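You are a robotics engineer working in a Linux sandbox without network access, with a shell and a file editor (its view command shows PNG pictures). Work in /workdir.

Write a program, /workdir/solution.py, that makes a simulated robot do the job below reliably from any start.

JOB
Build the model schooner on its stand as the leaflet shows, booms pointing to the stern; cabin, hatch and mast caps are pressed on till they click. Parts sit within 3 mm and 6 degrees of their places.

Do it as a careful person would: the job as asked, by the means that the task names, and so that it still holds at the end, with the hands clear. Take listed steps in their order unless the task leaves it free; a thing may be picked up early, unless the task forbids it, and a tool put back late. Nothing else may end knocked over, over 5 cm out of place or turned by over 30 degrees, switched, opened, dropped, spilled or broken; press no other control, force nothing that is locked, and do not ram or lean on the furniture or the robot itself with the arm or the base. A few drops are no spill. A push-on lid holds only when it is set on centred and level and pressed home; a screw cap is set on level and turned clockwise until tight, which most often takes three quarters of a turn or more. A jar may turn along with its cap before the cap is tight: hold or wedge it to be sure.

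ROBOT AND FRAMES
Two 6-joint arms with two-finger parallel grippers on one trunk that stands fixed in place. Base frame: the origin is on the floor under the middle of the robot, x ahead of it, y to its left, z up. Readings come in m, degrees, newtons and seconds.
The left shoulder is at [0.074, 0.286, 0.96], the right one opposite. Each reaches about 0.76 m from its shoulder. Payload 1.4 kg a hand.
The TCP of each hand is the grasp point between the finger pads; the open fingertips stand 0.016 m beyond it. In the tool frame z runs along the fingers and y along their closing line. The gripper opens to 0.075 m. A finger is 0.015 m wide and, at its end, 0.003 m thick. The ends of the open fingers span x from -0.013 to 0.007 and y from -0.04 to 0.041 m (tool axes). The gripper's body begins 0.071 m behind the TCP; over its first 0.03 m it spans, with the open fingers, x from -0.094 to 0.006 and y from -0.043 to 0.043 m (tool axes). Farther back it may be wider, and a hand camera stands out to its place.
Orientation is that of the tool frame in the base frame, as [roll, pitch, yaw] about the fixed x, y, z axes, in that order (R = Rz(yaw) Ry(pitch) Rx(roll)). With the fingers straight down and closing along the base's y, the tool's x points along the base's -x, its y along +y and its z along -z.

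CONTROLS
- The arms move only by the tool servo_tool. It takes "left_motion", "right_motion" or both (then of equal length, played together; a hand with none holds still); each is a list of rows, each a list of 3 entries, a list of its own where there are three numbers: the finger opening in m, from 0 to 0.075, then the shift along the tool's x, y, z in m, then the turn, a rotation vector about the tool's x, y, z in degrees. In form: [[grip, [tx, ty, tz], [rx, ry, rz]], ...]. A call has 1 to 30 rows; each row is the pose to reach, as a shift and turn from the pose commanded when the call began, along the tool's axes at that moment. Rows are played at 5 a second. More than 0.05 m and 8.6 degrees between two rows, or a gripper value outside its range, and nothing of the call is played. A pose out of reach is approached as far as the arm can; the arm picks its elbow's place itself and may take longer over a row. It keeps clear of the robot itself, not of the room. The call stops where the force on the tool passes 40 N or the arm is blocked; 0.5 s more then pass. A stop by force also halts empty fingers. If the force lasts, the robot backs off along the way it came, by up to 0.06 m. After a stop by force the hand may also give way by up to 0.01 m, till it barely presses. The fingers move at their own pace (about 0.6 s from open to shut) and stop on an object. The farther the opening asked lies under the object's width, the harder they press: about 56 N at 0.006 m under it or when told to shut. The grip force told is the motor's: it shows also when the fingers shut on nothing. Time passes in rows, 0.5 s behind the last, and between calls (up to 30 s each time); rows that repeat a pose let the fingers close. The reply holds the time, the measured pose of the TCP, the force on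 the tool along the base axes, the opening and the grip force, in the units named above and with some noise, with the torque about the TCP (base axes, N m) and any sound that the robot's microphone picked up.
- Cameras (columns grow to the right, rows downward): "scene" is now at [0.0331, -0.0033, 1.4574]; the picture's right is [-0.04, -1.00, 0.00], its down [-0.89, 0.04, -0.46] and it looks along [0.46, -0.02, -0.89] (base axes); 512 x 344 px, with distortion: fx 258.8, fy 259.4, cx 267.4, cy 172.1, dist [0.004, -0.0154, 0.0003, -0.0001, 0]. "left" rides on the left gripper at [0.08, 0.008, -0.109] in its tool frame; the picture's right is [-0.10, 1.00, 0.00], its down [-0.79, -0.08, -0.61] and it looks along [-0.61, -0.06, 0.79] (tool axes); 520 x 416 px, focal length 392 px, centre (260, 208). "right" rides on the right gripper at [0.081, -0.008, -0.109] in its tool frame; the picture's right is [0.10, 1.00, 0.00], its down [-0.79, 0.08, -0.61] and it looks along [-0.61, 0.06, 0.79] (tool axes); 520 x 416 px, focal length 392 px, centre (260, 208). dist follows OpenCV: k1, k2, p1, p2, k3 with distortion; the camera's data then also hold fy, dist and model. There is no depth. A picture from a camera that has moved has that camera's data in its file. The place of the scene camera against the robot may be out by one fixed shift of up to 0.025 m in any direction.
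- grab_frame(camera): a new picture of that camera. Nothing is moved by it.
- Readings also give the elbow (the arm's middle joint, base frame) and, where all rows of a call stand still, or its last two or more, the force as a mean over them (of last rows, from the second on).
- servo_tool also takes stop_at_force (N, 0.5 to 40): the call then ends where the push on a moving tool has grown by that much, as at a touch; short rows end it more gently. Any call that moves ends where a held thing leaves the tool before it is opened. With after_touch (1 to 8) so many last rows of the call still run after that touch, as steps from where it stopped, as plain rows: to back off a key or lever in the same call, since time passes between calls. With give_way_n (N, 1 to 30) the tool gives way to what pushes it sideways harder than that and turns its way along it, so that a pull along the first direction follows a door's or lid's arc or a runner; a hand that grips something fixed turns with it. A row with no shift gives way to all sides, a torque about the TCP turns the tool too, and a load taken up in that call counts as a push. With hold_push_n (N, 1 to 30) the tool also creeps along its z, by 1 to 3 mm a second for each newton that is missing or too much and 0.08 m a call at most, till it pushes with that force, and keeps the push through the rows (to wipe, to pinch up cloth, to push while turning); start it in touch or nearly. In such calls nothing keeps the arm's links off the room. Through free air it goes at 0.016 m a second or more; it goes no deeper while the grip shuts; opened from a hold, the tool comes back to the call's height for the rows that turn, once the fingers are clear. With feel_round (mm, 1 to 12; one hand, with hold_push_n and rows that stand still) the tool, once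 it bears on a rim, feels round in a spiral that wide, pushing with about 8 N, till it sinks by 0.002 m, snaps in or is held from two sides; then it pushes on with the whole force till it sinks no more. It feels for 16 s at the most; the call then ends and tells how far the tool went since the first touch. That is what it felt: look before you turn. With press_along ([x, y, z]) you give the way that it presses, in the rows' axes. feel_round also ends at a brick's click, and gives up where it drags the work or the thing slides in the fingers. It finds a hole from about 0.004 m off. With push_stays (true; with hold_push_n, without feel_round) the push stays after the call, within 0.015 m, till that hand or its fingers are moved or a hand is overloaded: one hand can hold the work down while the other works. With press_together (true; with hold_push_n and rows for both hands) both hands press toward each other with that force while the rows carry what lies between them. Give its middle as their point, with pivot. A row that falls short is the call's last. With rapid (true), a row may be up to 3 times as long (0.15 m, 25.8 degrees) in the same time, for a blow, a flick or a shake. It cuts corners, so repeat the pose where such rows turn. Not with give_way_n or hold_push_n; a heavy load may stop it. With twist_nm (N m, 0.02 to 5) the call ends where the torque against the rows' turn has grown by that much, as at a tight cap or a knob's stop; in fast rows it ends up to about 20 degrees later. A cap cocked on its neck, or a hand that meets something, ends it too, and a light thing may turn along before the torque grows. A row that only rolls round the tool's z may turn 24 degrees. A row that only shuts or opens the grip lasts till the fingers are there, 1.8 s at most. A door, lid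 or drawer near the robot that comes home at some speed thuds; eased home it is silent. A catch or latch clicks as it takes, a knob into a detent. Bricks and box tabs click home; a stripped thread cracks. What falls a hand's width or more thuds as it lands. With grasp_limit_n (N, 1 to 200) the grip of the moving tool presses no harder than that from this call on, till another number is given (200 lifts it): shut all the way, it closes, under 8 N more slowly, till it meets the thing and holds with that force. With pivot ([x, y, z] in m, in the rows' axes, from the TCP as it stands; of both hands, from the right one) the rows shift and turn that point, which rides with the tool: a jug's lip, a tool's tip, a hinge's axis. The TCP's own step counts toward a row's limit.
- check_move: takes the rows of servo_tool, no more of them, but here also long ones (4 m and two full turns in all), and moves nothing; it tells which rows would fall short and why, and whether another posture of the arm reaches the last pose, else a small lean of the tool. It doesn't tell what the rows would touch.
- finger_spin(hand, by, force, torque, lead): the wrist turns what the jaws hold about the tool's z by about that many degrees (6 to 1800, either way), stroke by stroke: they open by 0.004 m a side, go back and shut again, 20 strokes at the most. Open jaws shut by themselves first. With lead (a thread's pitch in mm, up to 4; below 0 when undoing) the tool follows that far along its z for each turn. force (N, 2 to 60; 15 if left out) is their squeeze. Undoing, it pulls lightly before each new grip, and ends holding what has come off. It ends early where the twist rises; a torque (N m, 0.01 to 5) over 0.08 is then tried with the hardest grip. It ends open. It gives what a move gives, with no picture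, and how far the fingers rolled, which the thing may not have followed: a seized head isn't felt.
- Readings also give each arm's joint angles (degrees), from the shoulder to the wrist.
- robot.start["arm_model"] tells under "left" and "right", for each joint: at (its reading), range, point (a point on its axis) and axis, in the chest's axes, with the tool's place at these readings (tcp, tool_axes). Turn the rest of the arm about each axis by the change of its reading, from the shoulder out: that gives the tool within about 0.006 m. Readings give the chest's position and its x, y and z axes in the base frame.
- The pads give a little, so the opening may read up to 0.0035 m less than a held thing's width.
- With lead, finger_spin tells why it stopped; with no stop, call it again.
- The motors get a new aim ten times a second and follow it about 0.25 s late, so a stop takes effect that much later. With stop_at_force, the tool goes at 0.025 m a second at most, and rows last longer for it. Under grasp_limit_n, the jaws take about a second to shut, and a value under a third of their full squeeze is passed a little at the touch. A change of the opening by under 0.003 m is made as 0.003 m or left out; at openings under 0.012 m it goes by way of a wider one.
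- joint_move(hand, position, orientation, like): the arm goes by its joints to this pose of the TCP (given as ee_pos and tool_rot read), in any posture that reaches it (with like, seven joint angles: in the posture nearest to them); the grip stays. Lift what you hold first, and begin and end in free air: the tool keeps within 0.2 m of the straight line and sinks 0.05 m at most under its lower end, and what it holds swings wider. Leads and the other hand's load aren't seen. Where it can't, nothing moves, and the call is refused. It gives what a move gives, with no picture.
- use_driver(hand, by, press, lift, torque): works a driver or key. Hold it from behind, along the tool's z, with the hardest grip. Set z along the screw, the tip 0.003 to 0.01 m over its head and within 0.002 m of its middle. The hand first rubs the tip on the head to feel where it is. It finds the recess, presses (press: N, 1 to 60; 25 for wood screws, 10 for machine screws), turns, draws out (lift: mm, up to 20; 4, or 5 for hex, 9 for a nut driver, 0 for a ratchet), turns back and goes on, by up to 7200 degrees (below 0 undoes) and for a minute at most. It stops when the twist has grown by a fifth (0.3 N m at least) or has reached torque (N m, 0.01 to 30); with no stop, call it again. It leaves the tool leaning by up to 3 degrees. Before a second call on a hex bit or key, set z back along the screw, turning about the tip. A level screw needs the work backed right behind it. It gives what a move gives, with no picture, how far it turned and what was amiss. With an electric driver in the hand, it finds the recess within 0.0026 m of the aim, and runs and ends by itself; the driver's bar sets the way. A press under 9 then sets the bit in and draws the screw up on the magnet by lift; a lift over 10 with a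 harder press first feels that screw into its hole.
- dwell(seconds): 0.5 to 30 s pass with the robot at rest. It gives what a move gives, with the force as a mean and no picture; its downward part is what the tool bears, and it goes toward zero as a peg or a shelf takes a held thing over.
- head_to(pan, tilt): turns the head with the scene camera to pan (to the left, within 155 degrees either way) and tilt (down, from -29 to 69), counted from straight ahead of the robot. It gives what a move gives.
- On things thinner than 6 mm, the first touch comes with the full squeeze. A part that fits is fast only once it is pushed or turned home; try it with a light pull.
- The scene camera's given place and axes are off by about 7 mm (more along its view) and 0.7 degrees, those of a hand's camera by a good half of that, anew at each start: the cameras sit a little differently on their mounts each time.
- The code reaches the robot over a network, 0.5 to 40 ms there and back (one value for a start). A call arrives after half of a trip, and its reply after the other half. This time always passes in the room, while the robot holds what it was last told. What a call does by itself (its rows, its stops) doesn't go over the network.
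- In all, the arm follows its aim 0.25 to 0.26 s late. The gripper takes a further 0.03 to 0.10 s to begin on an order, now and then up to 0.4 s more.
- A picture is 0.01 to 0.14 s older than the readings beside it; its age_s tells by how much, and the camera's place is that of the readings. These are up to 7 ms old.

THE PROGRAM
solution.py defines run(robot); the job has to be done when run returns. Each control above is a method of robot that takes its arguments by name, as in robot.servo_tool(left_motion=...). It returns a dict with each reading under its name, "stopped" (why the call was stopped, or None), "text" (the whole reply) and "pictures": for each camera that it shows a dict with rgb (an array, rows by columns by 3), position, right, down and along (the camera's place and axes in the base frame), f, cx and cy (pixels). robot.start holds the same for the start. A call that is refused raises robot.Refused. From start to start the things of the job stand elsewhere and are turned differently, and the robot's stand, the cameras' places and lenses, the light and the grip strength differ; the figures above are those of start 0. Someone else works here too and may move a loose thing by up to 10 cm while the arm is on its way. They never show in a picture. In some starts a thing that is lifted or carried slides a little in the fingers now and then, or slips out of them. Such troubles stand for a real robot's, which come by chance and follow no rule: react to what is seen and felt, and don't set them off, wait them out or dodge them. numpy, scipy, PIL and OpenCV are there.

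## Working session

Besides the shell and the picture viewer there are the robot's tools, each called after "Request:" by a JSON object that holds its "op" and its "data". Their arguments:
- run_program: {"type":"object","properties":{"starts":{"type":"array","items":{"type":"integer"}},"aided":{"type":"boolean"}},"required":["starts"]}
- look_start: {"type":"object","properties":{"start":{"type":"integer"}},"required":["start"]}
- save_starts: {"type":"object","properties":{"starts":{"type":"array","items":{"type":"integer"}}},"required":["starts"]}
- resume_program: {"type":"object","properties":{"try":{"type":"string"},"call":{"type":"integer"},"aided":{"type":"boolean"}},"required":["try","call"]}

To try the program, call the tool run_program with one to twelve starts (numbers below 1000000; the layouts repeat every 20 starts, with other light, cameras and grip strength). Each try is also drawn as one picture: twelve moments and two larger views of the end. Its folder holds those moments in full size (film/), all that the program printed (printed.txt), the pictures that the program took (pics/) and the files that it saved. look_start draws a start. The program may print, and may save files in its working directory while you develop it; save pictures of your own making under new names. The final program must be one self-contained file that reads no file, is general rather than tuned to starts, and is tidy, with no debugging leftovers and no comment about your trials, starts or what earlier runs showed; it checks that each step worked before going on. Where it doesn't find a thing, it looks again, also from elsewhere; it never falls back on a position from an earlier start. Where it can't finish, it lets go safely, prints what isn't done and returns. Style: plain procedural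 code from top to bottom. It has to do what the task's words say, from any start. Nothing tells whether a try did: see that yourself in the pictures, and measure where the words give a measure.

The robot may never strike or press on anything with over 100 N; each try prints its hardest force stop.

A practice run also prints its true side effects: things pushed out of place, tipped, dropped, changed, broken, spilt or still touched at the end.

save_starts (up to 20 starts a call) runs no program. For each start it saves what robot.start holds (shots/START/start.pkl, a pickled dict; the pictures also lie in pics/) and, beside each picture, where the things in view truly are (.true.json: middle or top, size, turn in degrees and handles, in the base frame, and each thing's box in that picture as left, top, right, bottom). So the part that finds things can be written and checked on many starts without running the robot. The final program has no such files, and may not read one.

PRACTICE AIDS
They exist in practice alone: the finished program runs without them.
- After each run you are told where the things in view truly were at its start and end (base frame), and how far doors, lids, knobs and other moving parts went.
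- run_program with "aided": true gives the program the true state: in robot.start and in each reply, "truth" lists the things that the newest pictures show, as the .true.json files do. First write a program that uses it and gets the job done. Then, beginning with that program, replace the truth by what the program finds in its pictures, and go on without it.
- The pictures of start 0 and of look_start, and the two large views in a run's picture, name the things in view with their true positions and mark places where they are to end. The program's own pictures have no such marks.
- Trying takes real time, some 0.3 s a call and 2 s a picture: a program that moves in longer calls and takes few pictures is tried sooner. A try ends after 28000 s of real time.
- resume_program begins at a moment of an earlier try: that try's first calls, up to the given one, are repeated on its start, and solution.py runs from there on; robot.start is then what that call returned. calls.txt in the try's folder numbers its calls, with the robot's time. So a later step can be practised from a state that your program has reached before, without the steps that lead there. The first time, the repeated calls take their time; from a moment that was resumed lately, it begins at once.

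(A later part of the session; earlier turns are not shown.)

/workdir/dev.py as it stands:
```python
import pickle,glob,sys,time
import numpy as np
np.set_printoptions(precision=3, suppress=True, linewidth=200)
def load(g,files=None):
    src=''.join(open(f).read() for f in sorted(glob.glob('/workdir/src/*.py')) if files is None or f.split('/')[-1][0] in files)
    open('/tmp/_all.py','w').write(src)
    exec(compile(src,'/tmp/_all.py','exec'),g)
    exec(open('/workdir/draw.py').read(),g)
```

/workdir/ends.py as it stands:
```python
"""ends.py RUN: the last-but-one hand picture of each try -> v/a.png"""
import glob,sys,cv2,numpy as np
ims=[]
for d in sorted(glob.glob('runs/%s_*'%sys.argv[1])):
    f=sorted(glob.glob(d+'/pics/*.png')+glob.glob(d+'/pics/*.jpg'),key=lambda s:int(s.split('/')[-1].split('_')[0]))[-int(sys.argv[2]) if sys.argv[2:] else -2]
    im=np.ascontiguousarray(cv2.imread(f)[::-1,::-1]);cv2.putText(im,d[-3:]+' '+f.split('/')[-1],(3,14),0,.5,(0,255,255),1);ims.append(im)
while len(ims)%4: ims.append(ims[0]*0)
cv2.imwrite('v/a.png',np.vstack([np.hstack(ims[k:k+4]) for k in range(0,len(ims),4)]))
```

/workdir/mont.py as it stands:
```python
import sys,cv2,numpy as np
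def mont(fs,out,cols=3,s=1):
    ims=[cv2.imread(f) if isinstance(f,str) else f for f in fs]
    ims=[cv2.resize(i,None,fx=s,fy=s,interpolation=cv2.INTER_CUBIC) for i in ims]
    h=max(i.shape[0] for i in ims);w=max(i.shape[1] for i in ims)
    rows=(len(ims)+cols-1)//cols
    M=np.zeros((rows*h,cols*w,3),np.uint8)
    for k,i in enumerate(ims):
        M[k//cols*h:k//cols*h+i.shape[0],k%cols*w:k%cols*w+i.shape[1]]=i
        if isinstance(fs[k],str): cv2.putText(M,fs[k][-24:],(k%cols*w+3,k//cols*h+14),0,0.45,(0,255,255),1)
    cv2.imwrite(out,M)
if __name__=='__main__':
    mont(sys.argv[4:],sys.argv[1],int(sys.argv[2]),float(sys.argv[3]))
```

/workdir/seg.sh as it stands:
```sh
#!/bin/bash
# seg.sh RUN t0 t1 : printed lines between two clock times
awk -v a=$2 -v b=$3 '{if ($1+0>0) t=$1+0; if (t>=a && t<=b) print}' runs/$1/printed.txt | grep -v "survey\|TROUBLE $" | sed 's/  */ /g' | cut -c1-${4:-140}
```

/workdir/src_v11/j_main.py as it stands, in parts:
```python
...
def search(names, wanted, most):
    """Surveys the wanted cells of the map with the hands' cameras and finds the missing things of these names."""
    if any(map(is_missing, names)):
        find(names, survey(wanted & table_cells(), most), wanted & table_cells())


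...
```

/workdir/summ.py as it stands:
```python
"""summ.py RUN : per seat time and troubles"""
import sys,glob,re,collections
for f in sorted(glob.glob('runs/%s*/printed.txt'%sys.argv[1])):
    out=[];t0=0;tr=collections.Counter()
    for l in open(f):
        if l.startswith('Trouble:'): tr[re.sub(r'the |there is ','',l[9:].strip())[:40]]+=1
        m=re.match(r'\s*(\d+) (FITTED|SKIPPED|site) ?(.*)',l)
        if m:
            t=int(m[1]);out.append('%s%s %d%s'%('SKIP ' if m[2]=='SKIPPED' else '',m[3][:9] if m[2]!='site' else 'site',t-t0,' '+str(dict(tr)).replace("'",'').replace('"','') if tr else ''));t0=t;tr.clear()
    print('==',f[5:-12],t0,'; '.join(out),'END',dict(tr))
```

```bash
cd /workdir && python ends.py 026
```

```text
(no output)
```

View /workdir/v/a.png

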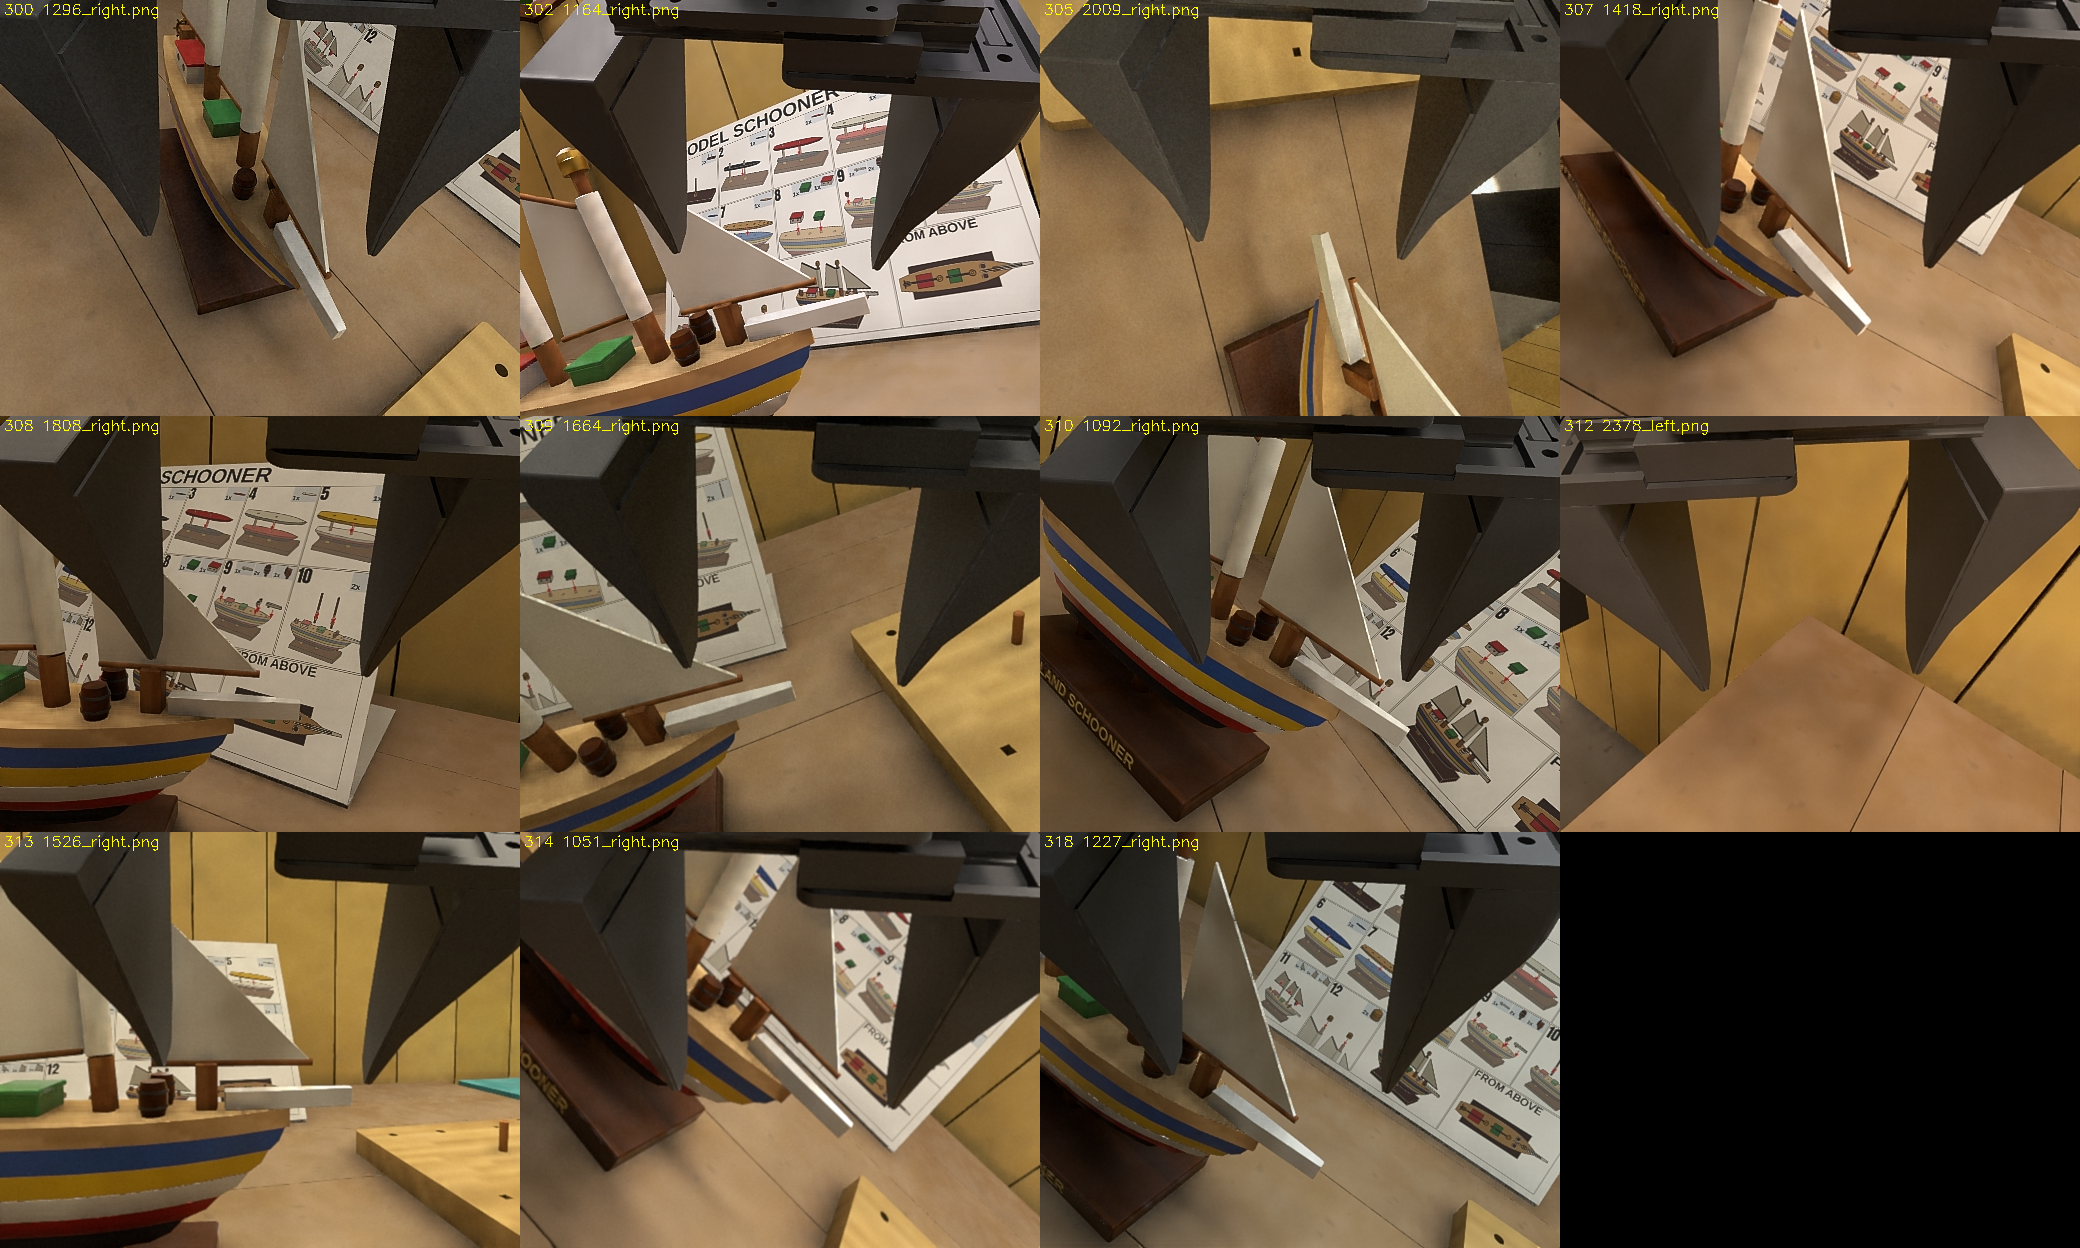

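```bash
cd /workdir && sed -n 58,92p runs/026_start312/printed.txt | cut -c1-170; cat ends.py; cat tx.py | head -30
```

```text
 288   #43 over bowspr 0.61/0.96/77 s2 n4
 292   put [-0.4  0.  -0.7 -0.4  0.1  0.2]
 299   #44 put down bowspr 0.84/1.18/102 s0 n5
 299 helm right legs 1  value 6.4 width 10.8 tilt 3 to [ 350.  -413.   772.6]
 305   #45 hover helm 0.40/0.71/66 s1 n5
 308   #46 hover helm 0.39/0.69/64 s1 n4
 311   grip miss [-2.6 -1.4 -2.7]
 314   grip miss [1.2 0.4 1.9]
 316   grip miss [0.2 0.1 0.7]
Trouble: the right arm was stopped: stopped in row 1 (right hand): the force on the tool passed its limit at 40 N (the readings are from after the stop); the commanded po
 317 TROUBLE 
 317 site [475.4  92.3] -106 4.3
 317 stand left legs 1  value 3.1 width 5.5 tilt 29 to [475.4  92.3 740. ]
 331   #47 hover stand 0.61/0.93/135 s1 n6
 333   #48 hover stand 0.59/0.89/147 s2 n6
 337   grip miss [ 1.1 -0.5 -0.5]
 338   width 5.4 of 5.5 moved [-0.9  0.6  0.6]
 341   #49 lifted stand 0.59/0.92/121 s1 n6
 346   #50 over stand 0.57/0.89/122 s2 n10 bad helm
 350   put [0.5 0.6 0.4 0.1 0.  0.1]
 356   #51 put down stand 0.75/1.06/137 s4 n12
 356 keel right legs 1  value 4.0 width 26.1 tilt 43 to [475.7  92.1 767.2]
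 356   near way 0.013 0.1 0
 367   heard thud, thud, thud, thud
 367   #52 hover keel 0.58/0.85/52 s2 n5
 370   #53 hover keel 0.57/0.77/50 s1 n5
 373   grip miss [0.7 1.1 1.4]
 375   grip miss [-0.4 -0.8  0.1]
 376   width 24.6 of 26.1 moved [0.5 1.3 0. ]
 378   #54 lifted keel 0.54/0.70/42 s0 n5
 381   #55 over keel 0.55/0.62/42 s2 stand 0.65/0.95/103 s1 n6
 388   #56 left keel 0.68/0.93/79 s4 stand 0.77/1.08/89 s3 n7
 388   seen [ 1.5 -2.9  6.7  1.5 -2.7  6.2]
 391   #57 left keel 0.62/0.91/52 s1 stand 0.87/1.19/89 s2 n13 bad helm
 391   seen [ 1.8 -3.   6.5  1.8 -2.8  6.1]
"""ends.py RUN: the last-but-one hand picture of each try -> v/a.png"""
import glob,sys,cv2,numpy as np
ims=[]
for d in sorted(glob.glob('runs/%s_*'%sys.argv[1])):
    f=sorted(glob.glob(d+'/pics/*.png')+glob.glob(d+'/pics/*.jpg'),key=lambda s:int(s.split('/')[-1].split('_')[0]))[-int(sys.argv[2]) if sys.argv[2:] else -2]
    im=np.ascontiguousarray(cv2.imread(f)[::-1,::-1]);cv2.putText(im,d[-3:]+' '+f.split('/')[-1],(3,14),0,.5,(0,255,255),1);ims.append(im)
while len(ims)%4: ims.append(ims[0]*0)
cv2.imwrite('v/a.png',np.vstack([np.hstack(ims[k:k+4]) for k in range(0,len(ims),4)]))
"""tx.py RUN t0 t1: replies' texts"""
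import sys,pickle,numpy as np,re
L=pickle.load(open('runs/%s/log.pkl'%sys.argv[1],'rb'));t0,t1=map(float,sys.argv[2:4])
for k,e in enumerate(L):
    r=e['reply']
    if e['call']!='grab_frame' and t0<=r.get('clock',-1)<=t1:
        h='left' if 'left_motion' in e['kw'] or e['kw'].get('hand')=='left' else 'right'
        txt=' '.join(l for l in r['text'].split('\n') if not re.match(r'(left|right)_|clock|chest|head',l))
        print(k,round(r['clock'],1),e['call'][:5],h,np.round(np.array(r[h+'_ee_pos'])*1000).astype(int),'cmd',np.round(e['command'][h][:3,3]*1000).astype(int),'F',r[h+'_force'],'q',np.round(r[h+'_joint angles']).astype(int),'w',r[h+'_width'],txt[:int(sys.argv[4]) if sys.argv[4:] else 100])
```

```bash
cd /workdir && python tx.py 026_start312 308 368 200 | grep right | cut -c1-380; python shv.py 3 4 026_start312 45:60 46:60 52:200b; grep -h "was stopped" runs/02*/printed.txt | cut -c1-150
```

```text
115 309.9 servo right [ 487 -124  771] cmd [ 481 -132  780] F [0.5, 0.9, 0.9] q [20 59  0 64 53 92 27] w 0.0339 right joints allow a turn about the tool's z of: [90.0, -150.0]
116 311.4 servo right [ 486 -125  763] cmd [ 484 -122  766] F [-0.2, 1.3, 0.9] q [20 60  0 64 52 92 27] w 0.0339 right joints allow a turn about the tool's z of: [90.0, -150.0]
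117 312.5 servo right [ 482 -126  766] cmd [ 482 -125  755] F [3.3, 1.6, -0.9] q [21 59  0 64 54 92 27] w 0.0339 right joints allow a turn about the tool's z of: [90.0, -150.0]
118 313.6 servo right [ 483 -129  759] cmd [ 485 -124  776] F [3.4, 1.4, -0.3] q [20 60  0 65 53 92 27] w 0.0339 right joints allow a turn about the tool's z of: [90.0, -150.0]
119 314.8 servo right [ 487 -127  771] cmd [ 483 -130  754] F [3.3, 1.6, -0.8] q [20 59  0 64 53 92 27] w 0.0339 right joints allow a turn about the tool's z of: [90.0, -150.0]
120 316.3 servo right [ 483 -126  760] cmd [ 489 -126  779] F [0.5, -0.5, 0.8] q [20 60  0 65 52 92 27] w 0.0339 right joints allow a turn about the tool's z of: [90.0, -150.0]
121 317.2 servo right [ 484 -126  762] cmd [ 482 -126  755] F [1.2, 1.1, 0.3] q [20 60  0 65 52 92 27] w 0.0109 right joints allow a turn about the tool's z of: [90.0, -150.0] stops so far: 1, the hardest at 40 N stopped in row 1 (right hand): the force on the tool passed its limit at 40 N (the readings are fro
122 321.1 joint right [ 484 -126  761] cmd [ 484 -126  762] F [5.7, 1.4, 2.3] q [20 60  0 65 52 92 27] w 0.0109 stops so far: 1, the hardest at 40 N
123 325.8 servo right [ 396 -304 1246] cmd [ 481 -127  755] F [0.8, -0.7, 0.3] q [  0 -25   0  94  35  90  -2] w 0.0109 right joints allow a turn about the tool's z of: [120.0, -110.0] stops so far: 1, the hardest at 40 N
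147 367.1 servo right [291  87 788] cmd [ 399 -306 1244] F [0.8, -0.4, 1.2] q [ 52  33   0 117  -7  63 -34] w 0.0499 right joints allow a turn about the tool's z of: [160.0, -80.0] heard: thud, thud, thud, thud stops so far: 1, the hardest at 40 N
Trouble: the right arm was stopped: stopped in row 1 (right hand): the held thing left the tool; the commanded pose is now the measured one
Trouble: the right arm was stopped: stopped in row 5 (right hand): the held thing left the tool; the commanded pose is now the measured one
Trouble: the left arm was stopped: stopped in row 1 (left hand): the force on the tool passed its limit at 55 N (the readings are from after the stop)
Trouble: the right arm was stopped: stopped in row 29 (right hand): the held thing left the tool; the commanded pose is now the measured one
Trouble: the right arm was stopped: stopped in row 9 (right hand): the held thing left the tool; the commanded pose is now the measured one
Trouble: the right arm was stopped: stopped in row 6 (right hand): the held thing left the tool; the commanded pose is now the measured one
Trouble: the left arm was stopped: stopped in row 19 (left hand): the held thing left the tool; the commanded pose is now the measured one
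Trouble: the left arm was stopped: stopped in row 1 (left hand): the force on the tool passed its limit at 56 N (the readings are from after the stop)
Trouble: the right arm was stopped: stopped in row 1 (right hand): the force on the tool passed its limit at 40 N (the readings are from after the sto
```

```bash
cd /workdir && python summ.py 026 | tr ';' '\n' | grep -E "==|\{| [2-9][0-9][0-9]$" | grep -v "^ keel [0-9]*$" | cut -c1-260; a=$(grep "FITTED hatch" runs/026_start305/printed.txt | head -1 | awk '{print $1}'); b=$(grep "FITTED helm" runs/026_start305/printed.txt | head -1| awk '{print $1}'); ./seg.sh 026_start305 $a $b | grep -E "legs|Trouble|width|put |inspect|heard|snatch|room|dragged|slide " | cut -c1-150 | head -90
```

```text
== 026_start300 2334 site 382
 blue plan 108 {blue plank doesnt lie as it seemed to: 1}
 deck 114 {no way to move deck: 1}
 cabin 218 {no way to move cabin: 1}
 helm 179 {helm doesnt sit as it should: 1}
 fore cap 80 END {}
== 026_start302 2111 site 261
 helm 301 {no way to move helm: 1, helm hasnt got to its place: 1}
 small gaf 77 END {}
== 026_start305 3938 site 480
 white pla 127 {no way to move white plank: 2}
 helm 2019 {fingers missed helm: 2, helm hasnt got to its place: 1, helm cant be found: 10}
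 bowsprit 87 {no free way for left arm: 1}
 jib 98 {no room for fingers at jib: 1}
 fore cap 67 END {}
== 026_start307 2615 site 287
 hatch 823 {no way to move hatch: 2, hatch doesnt sit as it should: 1, hatch cant be found: 2, hatch hasnt clicked: 1}
 fore cap 77 END {}
== 026_start308 3236 site 307
 red plank 261 {bowsprit doesnt lie as it seemed to: 2}
 port cask 271 {no way to move cask: 2}
 jib 505 {jib doesnt go in as it is held: 1}
 bowsprit 357 {no way to move bowsprit: 2}
 large gaf 80 END {}
== 026_start309 3131 site 437
 keel 207 {keel sticks on its way down: 1}
 white pla 101 {no way to move white plank: 1}
 hatch 206
 helm 681 {no way to move helm: 3, no room for fingers at jib: 3, small gaff isnt where it was: 1, no way to move jib: 2, jib isnt where it was: 1, fingers missed jib: 2, helm hasnt got to its place: 1}
 starboard 268 {cask cant be found: 1}
 bowsprit 84 {bowsprit doesnt sit as it should: 1}
 large gaf 37 END {}
== 026_start310 1955 site 277
 keel 145 {out of right arms reach: 1}
 white pla 218 {white plank isnt where it was: 1, no way to move white plank: 1}
 large gaf 67 END {}
== 026_start312 1563 site 259
 site 58 {right arm was stopped: stopped in row 1 : 1}
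 red plank 282
 white pla 504 {no way to move white plank: 4}
 hatch 72 END {"helm can't be found": 21}
== 026_start313 2674 site 271
 white pla 183 {no way to move white plank: 2}
 helm 166 {helm has slipped out of fingers: 1}
 starboard 230 {starboard cask doesnt sit as it should: 1}
 large gaf 240 {out of right arms reach: 1, out of left arms reach: 1}
 small gaf 115 {small gaff doesnt sit as it should: 1}
 large gaf 104 {large gaff doesnt sit as it should: 1} END {}
== 026_start314 1866 site 297
 keel 227 {keel isnt where it was: 1}
 large gaf 72 END {}
== 026_start318 2239 site 339
 white pla 130 {no way to move white plank: 1}
 bowsprit 195 {no way to move bowsprit: 2}
 starboard 70 {no room for fingers at cask: 1}
 large gaf 106 {large gaff isnt where it was: 1}
 small gaf 65 END {}
1113 helm right legs 2 value 11.5 width 10.8 tilt 5 to [475.6 110.7 838.3]
1137 width 17.9 of 10.8 moved [-1.4 0.8 -2.7]
Trouble: the fingers missed the helm
1189 inspect helm [ 587.8 -160. 748.6] #190 #191 helm 0.48/0.75/25 helm 0.47/0.72/17
1189 helm right legs 2 value 11.6 width 10.8 tilt 10 to [475.6 110.7 838.3]
1210 width 16.9 of 10.8 moved [ 0.8 1. -1.8]
Trouble: the fingers missed the helm
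1252 inspect helm [ 589.8 -157.2 748.8] #197 #198 helm 0.45/0.72/22 helm 0.46/0.69/16
1252 helm right legs 3 value 15.1 width 10.8 tilt 38 to [317.6 284.1 748.6]
1272 width 10.8 of 10.8 moved [0.7 1.3 0.6]
1286 put [ 2.1 1.7 1.6 0.5 -0.3 -0. ]
1292 #203 put down helm BAD 0.31/0.54/55 s4 n1
Trouble: the helm hasn't got to its place
1317 inspect helm [320.2 285.8 748.6] #206 #207 helm 0.37/0.48/8 helm 0.33/0.41/4
1461 inspect helm [243. 357.1 745.6] #238 #239 helm 0.21/0.20/-9 helm 0.17/0.18/-9
Trouble: the helm can't be found
Trouble: the helm can't be found
1788 inspect helm [525.9 99.2 748.4] #314 #315 helm 0.20/0.19/-6 helm 0.20/0.19/-8
1803 inspect helm [ 520.1 -653.9 745.6] #316 #317 helm 0.22/0.22/-6 helm 0.23/0.22/-6
Trouble: the helm can't be found
1890 inspect helm [223.9 -54. 745.6] #334 #335 helm 0.18/0.17/-10 helm 0.18/0.17/-10
1968 inspect helm [ 276.9 -654.3 745.6] #350 #351 helm 0.23/0.23/-8 helm 0.20/0.21/-8
Trouble: the helm can't be found
Trouble: the helm can't be found
2238 inspect helm [ 245.5 -652.1 745.5] #412 #413 helm 0.26/0.26/-5 helm 0.28/0.27/-6
Trouble: the helm can't be found
2317 inspect helm [556.3 92.4 745.6] #430 #431 helm 0.18/0.19/-2 helm 0.13/0.12/-3
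2388 inspect helm [241.9 343.7 748.6] #446 #447 helm 0.21/0.21/-7 helm 0.24/0.24/-7
Trouble: the helm can't be found
2531 inspect helm [508.1 82.2 761.6] #478 #479 helm 0.21/0.15/0 helm 0.17/0.11/-0
Trouble: the helm can't be found
2606 inspect helm [227.2 243.4 745.7] #496 #497 helm 0.23/0.23/-8 helm 0.18/0.21/-9
2671 inspect helm [219.8 -79.2 745.5] #512 #513 helm 0.22/0.21/-8 helm 0.21/0.19/-9
Trouble: the helm can't be found
2756 inspect helm [ 164.8 -578.7 748.6] #530 #531 helm 0.12/0.27/-6 helm 0.13/0.28/-7
2830 inspect helm [429.4 45.1 845.8] #546 #547 helm 0.16/0.16/0 helm 0.13/0.10/-4
Trouble: the helm can't be found
2917 inspect helm [322.9 286.3 748.6] #564 #565 helm 0.37/0.54/11 helm 0.42/0.56/8
2917 helm left legs 2 value 9.9 width 10.8 tilt 2 to [361.5 -57.7 748.6]
2938 width 10.8 of 10.8 moved [11.3 0.3 5.2]
2953 put [ 0.5 0.3 1.2 0.2 -0. -0.2]
2960 #570 put down helm 0.45/0.73/67 s2 n7
2960 helm right legs 1 value 6.3 width 10.8 tilt 42 to [476.7 111. 838.1]
2984 width 10.8 of 10.8 moved [-1.9 2. 3.9]
3132 bowsprit right legs 1 value 4.8 width 10.1 tilt 6 to [ 471.4 -115.8 838.2]
```

```bash
cd /workdir && python shv.py 4 4 026_start305 203:50 206:50 207:50 564:50 203:50b 206:50b 207:50b 564:50b; ./seg.sh 026_start305 1286 1345 | cut -c1-150; ./seg.sh 026_start305 2915 2945 | cut -c1-150
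```

```text
1286 put [ 2.1 1.7 1.6 0.5 -0.3 -0. ]
1292 #203 put down helm BAD 0.31/0.54/55 s4 n1
Trouble: the helm hasn't got to its place
1317 inspect helm [320.2 285.8 748.6] #206 #207 helm 0.37/0.48/8 helm 0.33/0.41/4
2917 inspect helm [322.9 286.3 748.6] #564 #565 helm 0.37/0.54/11 helm 0.42/0.56/8
2917 helm left legs 2 value 9.9 width 10.8 tilt 2 to [361.5 -57.7 748.6]
2931 #566 hover helm 0.41/0.71/67 s4 n1
2933 #567 hover helm 0.38/0.67/66 s3 n1
2937 grip miss [-0.4 -0.5 -0. ]
2938 width 10.8 of 10.8 moved [11.3 0.3 5.2]
2940 #568 lifted helm 0.30/0.53/45 s6 n1
```

View /workdir/v/a.png

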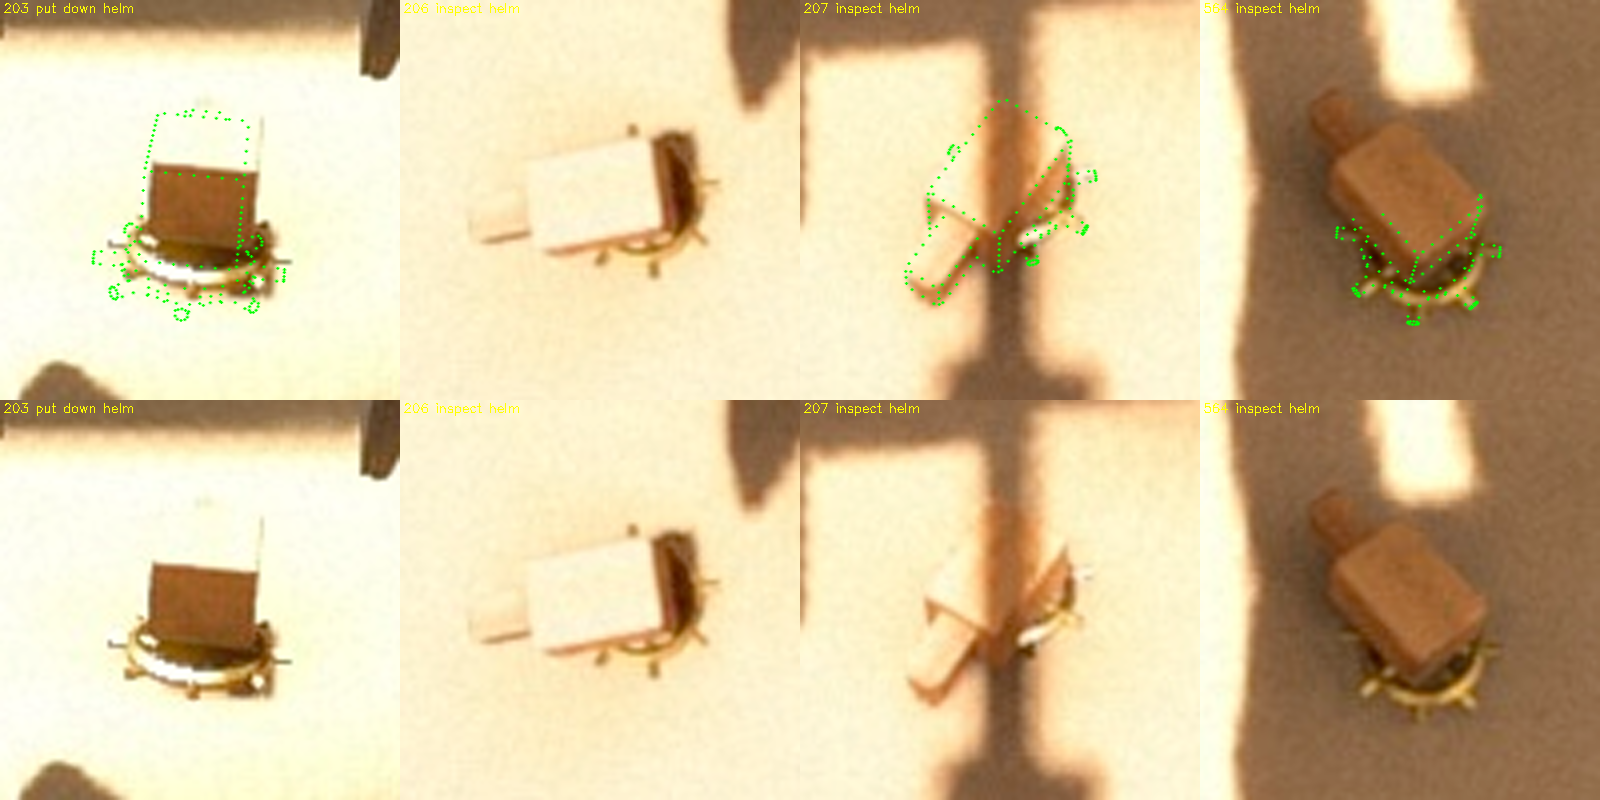

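```bash
cd /workdir && cat > sg.sh <<'E'
#!/bin/bash
# sg.sh RUNDIR "after seat" "till seat"
a=$(grep "FITTED $2" runs/$1/printed.txt | head -1 | awk '{print $1}'); b=$(grep "FITTED $3" runs/$1/printed.txt | tail -1| awk '{print $1}')
./seg.sh $1 $a $b | grep -E "legs|Trouble|width|put |inspect|heard|snatch|room|dragged|slide |adjust|seat|FITTED|$4" | cut -c1-135
E
chmod +x sg.sh; ./sg.sh 026_start307 cabin hatch "press|check" | head -70
```

```text
 867 #152 check cabin 0.64/0.82/114 s9 deck 0.84/1.11/99 s1 n9
 867 #153 check cabin 0.58/0.91/97 s6 deck 0.78/1.03/76 s0 n3
 867 seat cabin [ 0.2 0.1 0.5 -0.8 -0.1 -0.5]
 867 FITTED cabin
 867 room hatch 9.0 [] [ 0. 60. 0.]
 914 dragged [ 0.5 55.6 4.3] [ 0. 60. 0.]
Trouble: there is no way to move the hatch
 946 inspect hatch [ 183.7 -195.7 739.9] #158 #159 hatch 0.68/0.99/57 hatch 0.69/0.99/56
 946 room hatch 2.6 ['large gaff'] None
 946 large gaff right legs 1 value 3.1 width 13.7 tilt 24 to [ 567. -175. 740.]
 986 width 12.5 of 13.7 moved [-0.3 -0.4 -0.1]
 997 put [-1.8 0.8 -0.1 0. 0.3 0.2]
1003 #164 put down large 0.68/0.97/106 s0 n2
Trouble: there is no way to move the hatch
1003 hatch right legs 1 value 6.9 width 27.5 tilt 21 to [412.1 94.1 837.7]
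1020 width 27.0 of 27.5 moved [-0.5 -0.3 -1. ]
1048 press 7 [-0.4 -0.3 0.1] [-2.5, -4.6, 7.4]
1050 press 11 [-0.7 0.1 -0.7] [-1.9, -4.2, 11.0]
1051 press 15 [-1.3 0.4 -1.4] [0.2, 1.1, 15.2]
1052 press 19 [-2.4 1. -2.6] [0.3, 0.8, 20.4]
1054 press 23 [-2.8 0.2 -3.9] [-1.0, 0.0, 20.4]
1055 press 27 [-4.4 0. -9.8] [-0.3, 0.3, 27.3]
1056 press 31 [ -5.5 -1.2 -12.1] [-2.0, -3.2, 26.9]
1064 #171 check hatch BAD 0.08/0.28/60 s3 deck 0.74/1.02/185 s3 n5
1075 #172 check hatch BAD 0.07/0.29/93 s2 deck 0.67/0.93/208 s3 n9 bad white red pl keel
1075 seat hatch [ 0. 0. 0. -0. 0. -0.4]
Trouble: the hatch doesn't sit as it should
1124 inspect hatch [411.3 89.6 836.9] #178 #179 hatch 0.24/0.54/11 hatch 0.20/0.52/6
1196 inspect hatch [477.7 62. 752.6] #194 #195 hatch 0.12/0.12/-12 hatch 0.08/0.07/-17
1211 inspect hatch [406.7 82.4 838.3] #196 #197 hatch 0.31/0.29/3 hatch 0.22/0.44/3
1218 #198 check hatch BAD 0.04/0.33/77 s2 deck 0.79/0.97/102 s1 n7
1225 #199 check hatch BAD 0.09/0.32/71 s3 deck 0.68/0.92/140 s1 n7
1229 #200 check hatch BAD 0.09/0.21/96 s4 deck 0.52/0.76/98 s19 n15 bad cap cask white 
1229 seat hatch [0. 0. 0. 0. 0. 0.]
1311 inspect hatch [472.5 18.2 753.2] #215 #216 hatch 0.15/0.14/-7 hatch 0.15/0.14/-9
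Trouble: the hatch can't be found
1385 #231 check hatch BAD 0.06/0.31/107 s1 deck 0.63/0.86/138 s2 n8 bad blue p
1398 #232 check hatch BAD 0.16/0.36/76 s17 deck 0.65/0.89/144 s3 n9
1402 #233 check hatch BAD 0.10/0.23/96 s5 deck 0.62/0.85/111 s2 n16 bad tray cask
1402 seat hatch [0. 0. 0. 0. 0. 0.]
1488 inspect hatch [408.2 40.1 767.7] #248 #249 hatch 0.25/0.35/-2 hatch 0.24/0.33/-5
1563 inspect hatch [407.1 -8.9 752.8] #264 #265 hatch 0.26/0.24/-5 hatch 0.24/0.23/-5
1579 inspect hatch [412.7 81.2 838.5] #266 #267 hatch 0.30/0.55/11 hatch 0.29/0.55/10
Trouble: the hatch can't be found
1579 hatch left legs 1 value 4.3 width 31.3 tilt 1 to [412.4 94.9 837.8]
1591 width 31.0 of 31.3 moved [-0.6 0.4 -1.1]
1610 slide (np.float64(0.71), 67, np.True_) (np.float64(0.74), 73, np.True_)
1637 press 7 [-0.6 0.4 0.1] [-3.4, 2.6, 7.2]
1639 press 11 [-0.9 -0.1 -0.5] [0.2, 0.8, 9.1]
1640 press 15 [-0.8 -0.4 -1. ] [-0.6, 0.6, 15.3]
1641 press 19 [-1.3 -0. -1.7] [-0.8, 1.1, 17.5]
1642 press 23 [-1.2 -0.4 -2.4] [-1.0, 1.9, 23.2]
1644 press 27 [-2.6 1. -3.8] [-0.1, 1.2, 23.7]
1645 press 31 [-3.9 1.5 -8.6] [-0.8, 1.0, 30.1]
1652 #281 check hatch 0.62/0.90/49 s2 deck 0.59/0.83/49 s2 n6
1652 #282 check hatch 0.48/0.82/82 s1 deck 0.72/0.95/76 s1 n3
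1652 seat hatch [-0. 0. 2.2 -0.1 -0.3 -0.3]
Trouble: the hatch hasn't clicked
1674 press 7 [ 0.1 0.6 -1. ] [-0.4, -0.5, 7.8]
1676 press 11 [-0.2 0.5 -1.8] [-0.3, 1.1, 10.1]
1677 press 15 [-0.3 1. -2.2] [0.1, 1.0, 11.9]
1678 press 19 [-1.1 0.8 -3.1] [1.8, -0.6, 16.4]
1680 heard snap
1680 press 23 [-0.9 0.6 -4.3] [-1.3, 0.0, 19.8]
1683 #284 check hatch 0.61/0.95/103 s3 deck 0.69/0.90/178 s1 n14
1690 #285 check hatch 0.55/0.88/107 s8 deck 0.69/0.92/156 s3 n6
1690 seat hatch [-0.2 0.2 1.6 0.2 1. 0.6]
1690 FITTED hatch
1690 helm right legs 2 value 13.7 width 10.8 tilt 8 to [ 393.4 -101.8 748.6]
```

```bash
cd /workdir && ./sg.sh 026_start309 hatch helm "zzzz" | head -60; grep -h "  slide " runs/026_*/printed.txt | cut -c1-150 | sed 's/np\.[A-Za-z0-9]*//g' | head -20
```

```text
1333 seat hatch [-0. 0.2 0.5 -0.1 0.5 0.8]
1333 FITTED hatch
1333 room helm 11.1 ['jib', 'mast', 'large gaff'] None
1333 large gaff right legs 1 value 3.0 width 13.7 tilt 6 to [300.9 61.3 740. ]
1366 width 12.5 of 13.7 moved [-0.1 0.3 -1.4]
1378 put [ 1.4 -0.7 0.1 -0.3 -0.3 -0.2]
1385 #234 put down large 0.78/1.09/115 s1 n2
Trouble: there is no way to move the helm
1385 room helm 9.1 ['jib', 'mast'] None
1385 mast right legs 1 value 9.4 width 7.5 tilt 55 to [ 406.6 -406.3 771. ]
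1417 width 6.6 of 7.5 moved [ 0.1 -0.8 1.4]
1432 put [ 0.2 -1.3 1.8 -0.9 0.2 -0. ]
1438 #239 put down mast 0.55/0.91/151 s12 n4
Trouble: there is no way to move the helm
1438 room helm 4.1 ['jib'] None
1438 jib right legs 1 value 5.6 width 2.2 tilt 16 to [ 427.6 -265.4 764. ]
Trouble: no room for the fingers at the jib
1449 room helm 4.1 ['jib'] None
1449 room jib 5.2 ['small gaff'] None
1449 small gaff right legs 1 value 3.8 width 13.7 tilt 10 to [280.1 -95.2 740. ]
Trouble: the small gaff isn't where it was
1487 room helm 4.1 ['jib'] None
1487 room jib 5.4 ['small gaff'] None
1487 small gaff right legs 1 value 3.6 width 13.7 tilt 25 to [ 321. -318.6 764. ]
1514 width 12.5 of 13.7 moved [-0.4 0.1 -0.5]
1532 put [ 0.4 -1. 0.2 0. -0.2 -0. ]
1539 #249 put down small 0.67/0.90/107 s2 n6
Trouble: there is no way to move the jib
1539 room helm 4.1 ['jib'] None
1539 jib right legs 1 value 6.8 width 2.2 tilt 16 to [ 428.3 -265.3 764. ]
Trouble: no room for the fingers at the jib
1552 room helm 4.1 ['jib'] None
1552 jib right legs 1 value 9.3 width 10.8 tilt 44 to [ 428.4 -265.3 764. ]
Trouble: the jib isn't where it was
1577 room helm 4.1 ['jib'] None
1577 jib right legs 1 value 7.9 width 2.2 tilt 14 to [ 428.5 -265.3 764. ]
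1598 width 26.1 of 2.2 moved [4.2 1.3 9.1]
Trouble: the fingers missed the jib
1612 room helm 4.1 ['jib'] None
1612 jib right legs 1 value 6.4 width 2.2 tilt 12 to [ 428.6 -265.3 763.9]
Trouble: no room for the fingers at the jib
1618 room helm 4.1 ['jib'] None
1618 room jib 5.8 ['mast'] None
1618 mast left legs 1 value 8.3 width 7.5 tilt 83 to [401. 372.8 747. ]
1652 width 6.6 of 7.5 moved [-0.4 -0.9 -0.8]
1669 put [ 0.7 0.1 1. -0. -0.1 -0.1]
1675 #262 put down mast 0.46/0.81/110 s1 n2
Trouble: there is no way to move the jib
1675 room helm 4.1 ['jib'] None
1675 jib right legs 1 value 5.6 width 2.2 tilt 35 to [ 428.5 -265.2 763.9]
1700 width 9.6 of 2.2 moved [-2.4 -0.4 -2.2]
Trouble: the fingers missed the jib
1717 room helm 4.1 ['jib'] None
1717 jib right legs 1 value 5.8 width 2.2 tilt 45 to [ 428.6 -265.3 764. ]
1738 width 1.0 of 2.2 moved [-2. -0.2 -0.5]
1759 slide (np.float64(1.18), 81, np.True_) (np.float64(1.17), 78, np.True_)
Trouble: there is no way to move the helm
1800 helm right legs 3 lean value 21.2 width 10.8 tilt 27 to [353.4 312.4 755.7]
1824 width 10.6 of 10.8 moved [1.1 1.1 2.8]
1839 put [ 0.6 2.9 1.5 0.8 -0.2 0.3]
2064   slide ((0.83), 72, _) ((0.8), 68, _)
1610   slide ((0.71), 67, _) ((0.74), 73, _)
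2435   slide ((0.88), 99, _) ((0.88), 100, _)
 703   slide ((0.6), 49, _) ((1.04), 50, _)
2388   slide ((0.65), 121, _) ((0.63), 122, _)
2394   slide ((0.63), 117, _) ((0.66), 121, _)
2471   slide ((0.51), 113, _) ((0.63), 112, _)
2924   slide ((0.63), 95, _) ((0.71), 96, _)
2957   slide ((0.61), 100, _) ((0.62), 98, _)
2969   slide ((0.66), 94, _) ((0.63), 101, _)
2978   slide ((0.57), 101, _) ((0.5), 107, _)
2987   slide ((0.63), 96, _) ((0.61), 99, _)
1306   slide ((0.6), 69, _) ((0.62), 69, _)
1759   slide ((1.18), 81, _) ((1.17), 78, _)
1913   slide ((0.78), 47, _) ((0.76), 47, _)
2638   slide ((0.92), 64, _) ((0.85), 57, _)
2653   slide ((0.8), 58, _) ((0.93), 66, _)
2202   slide ((0.88), 72, _) ((0.92), 72, _)
2225   slide ((1.0), 72, _) ((0.98), 72, _)
2303   slide ((0.53), 84, _) ((0.47), 79, _)
```

```bash
cd /workdir && ./seg.sh 026_start307 1020 1048 | cut -c1-140; python shv.py 2.2 4 026_start307 169:80 170:80 171:80 172:80 178:80 179:80 266:80 267:80
```

```text
1020 width 27.0 of 27.5 moved [-0.5 -0.3 -1. ]
1021 #167 lifted hatch BAD 0.23/0.42/52 s0 n2
1029 #168 over hatch 0.79/0.92/53 s4 deck 0.76/1.04/166 s3 n5
1037 run in 0.5 4.9
1037 #169 right hatch 0.78/0.88/51 s0 deck 0.75/1.04/158 s1 n5
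1037 seen [-0.6 0.8 4.8]
1040 peck 0 0 [ 0.4 -0.7 -4.5]
1042 peck 0 2.5 [ 0.4 -0.3 -5.1]
1042 #170 right hatch 0.82/0.96/49 s6 deck 0.73/0.99/143 s2 n5
1042 seen [ 0.2 -0.6 -4.9]
1044 down 0 [ 0. -0.7 5.7]
1045 down 1 [0.1 0.4 4.8]
1047 down 2 [0.3 0.9 3.6]
1048 press 7 [-0.4 -0.3 0.1] [-2.5, -4.6, 7.4]
```

View /workdir/v/a.png

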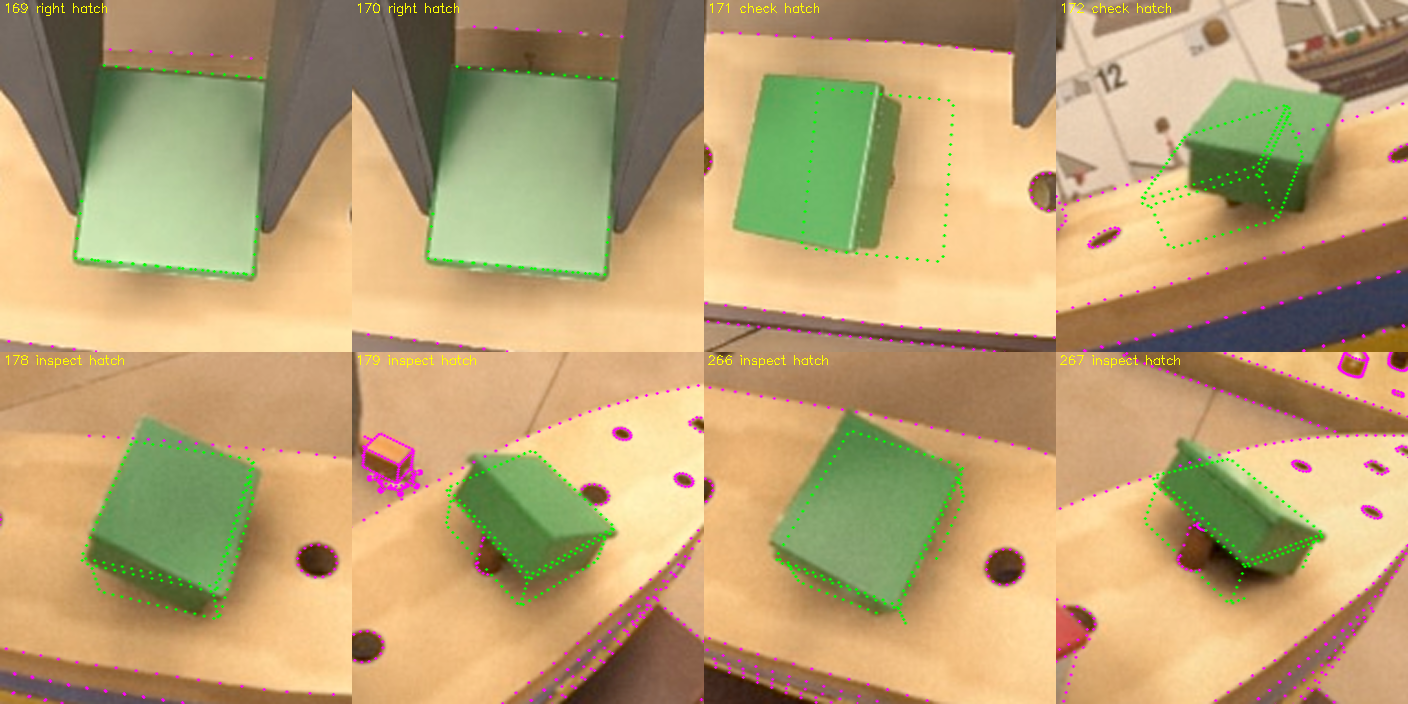

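```bash
cd /workdir && export OMP_NUM_THREADS=1 OPENBLAS_NUM_THREADS=1; (python harvest.py 026_start307 1040 > /tmp/h307.txt 2>&1 &) ; cat > t136.py <<'E'
import glob,re,collections
C=collections.Counter()
for f in sorted(glob.glob('runs/02[0456]_start*/printed.txt')):
    name=None;n=None
    for l in open(f):
        m=re.match(r'\s*(\d+) ([a-z ]+?) (left|right) legs',l)
        if m: name,hand=m[2],m[3]
        if re.search(r'#\d+ over',l): n=0
        m=re.search(r'#\d+ (left|right) ',l)
        if m and n is not None and m[1]!=hand: n+=1
        if 'peck 0 0' in l and n is not None:
            C[min(n,3)]+=1
            if n<3: print(f[5:17],l.split()[0],name,hand,n)
            n=None
print(C)
E
python t136.py; ./sg.sh 026_start308 "small gaff" "bowsprit" "peck . 0|peck .. 0|lifted|over" | head -64
```

```text
020_start247 619 white plank left 0
020_start247 1301 helm left 2
020_start252 355 helm right 0
024_start268 1488 jib right 0
024_start269 1514 jib right 0
025_start286 568 helm right 2
025_start287 994 hatch right 0
025_start295 1866 jib right 2
026_start307 1040 hatch right 0
026_start307 1769 helm right 0
026_start308 1477 jib right 0
026_start310 1157 bowsprit right 0
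026_start312 1461 cabin right 2
Counter({3: 872, 0: 9, 2: 4})
1977 seat small gaff [ 0.4 0.2 1.1 -1. -0. -1.1]
1977 FITTED small gaff
1977 jib right legs 2 value 13.0 width 10.8 tilt 26 to [ 507.3 -246.3 764. ]
1988 #359 hover jib 0.71/0.97/107 s4 n3
1990 #360 hover jib 0.68/0.94/107 s5 n3
1997 width 10.0 of 10.8 moved [-0.2 -0.7 0.4]
1999 #361 lifted jib 0.63/0.77/97 s1 n3
2008 #362 over jib 0.57/0.72/100 s2 tray 0.60/0.91/63 s1 n2
2032 peck 0 0 [ 0.2 0. -0.3]
2052 peck 1 0 [-0.4 0.5 -0.2]
2064 peck 2 0 [-0.7 0.8 0.4]
2075 peck 3 0 [1.3 1.4 0.6]
2098 peck 4 0 [ 0.2 1.9 -0.6]
2116 peck 5 0 [ 1.9 1.4 -0.2]
2130 peck 6 0 [0.1 2.9 0.2]
2141 peck 7 0 [-1.7 -1.7 0.2]
2168 peck 8 0 [ 0.5 0.3 -0.3]
2180 peck 9 0 [-1.1 0.8 0.2]
2195 peck 10 0 [ 0.9 -1. 0.2]
2207 peck 11 0 [0.4 2.7 0.4]
2221 #403 over jib 0.52/0.66/98 s7 n4
2226 put [ 0.2 -0.6 -0.3 0. 0.1 0. ]
2232 #404 put down jib BAD 0.02/0.08/114 s0 n6
Trouble: the jib doesn't go in as it is held
2280 inspect jib [343.8 78.2 746.8] #409 #410 jib 0.53/0.85/80 jib 0.30/0.60/25
2280 jib left legs 2 value 14.9 width 10.8 tilt 5 to [253.3 74.4 747. ]
2294 #411 hover jib 0.64/0.99/159 s5 n4
2296 #412 hover jib 0.65/1.00/158 s3 n3
2306 width 10.0 of 10.8 moved [-0.1 0.6 -1. ]
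2308 #413 lifted jib 0.61/0.95/153 s4 n3
2312 #414 over jib 0.62/0.97/153 s1 n1
2316 put [-0.4 0.2 -0.6 -0.1 0.3 0.2]
2322 #415 put down jib 0.54/0.90/159 s2 n1
2322 jib left legs 1 value 9.9 width 10.8 tilt 41 to [558.8 -10.1 837.4]
2331 #416 hover jib 0.55/0.90/169 s3 n1
2333 #417 hover jib 0.53/0.88/157 s3 n1
2343 width 9.7 of 10.8 moved [ 2.6 -2.2 2.2]
2344 #418 lifted jib 0.49/0.83/119 s30 n1
2353 #419 over jib 0.49/0.64/120 s10 deck 0.60/0.85/74 s10 n9
2388 slide (np.float64(0.65), 121, np.True_) (np.float64(0.63), 122, np.True_)
2392 peck 0 0 [ 3.1 1.2 -2. ]
2394 slide (np.float64(0.63), 117, np.True_) (np.float64(0.66), 121, np.True_)
2405 peck 1 0 [2.3 5.6 2.4]
2416 peck 2 0 [2.9 1. 1.3]
2429 peck 3 0 [3.6 2.8 1.3]
2469 peck 4 0 [ 0.7 0.3 -4.3]
2471 slide (np.float64(0.51), 113, np.True_) (np.float64(0.63), 112, np.True_)
2482 seat jib [ 0.1 -0.2 0.4 -0.4 -0.4 -1.6]
2482 FITTED jib
2503 seat bowsprit [-0.5 1.1 0.2 0.1 -1. -0.4]
2503 UNFITTED bowsprit
2550 inspect bowsprit [672.4 -88.1 745.7] #460 #461 bowsprit 0.32/0.62/25 bowsprit 0.32/0.61/20
2562 inspect bowsprit [635.6 1.8 745.9] #462 #463 bowsprit 0.69/0.98/58 bowsprit 0.58/0.87/51
2562 jib left legs 1 value 8.4 width 10.8 tilt 86 to [250.3 201. 747. ]
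2582 #464 hover jib 0.57/0.88/105 s2 n11
2584 #465 hover jib 0.55/0.86/93 s2 n11
2589 width 10.0 of 10.8 moved [0.1 0.2 0.1]
2590 #466 lifted jib 0.53/0.79/95 s2 n8 bad yellow
2597 #467 over jib 0.46/0.74/95 s2 n1
2602 put [ 0.8 -1.7 -0.5 -0.2 0.1 0.2]
2608 #468 put down jib 0.32/0.67/147 s8 n1
2608 room bowsprit inf [] None
Trouble: there is no way to move the bowsprit
2669 inspect bowsprit [635.6 1.2 745.7] #473 #474 bowsprit 0.67/0.96/40 bowsprit 0.57/0.86/35
```

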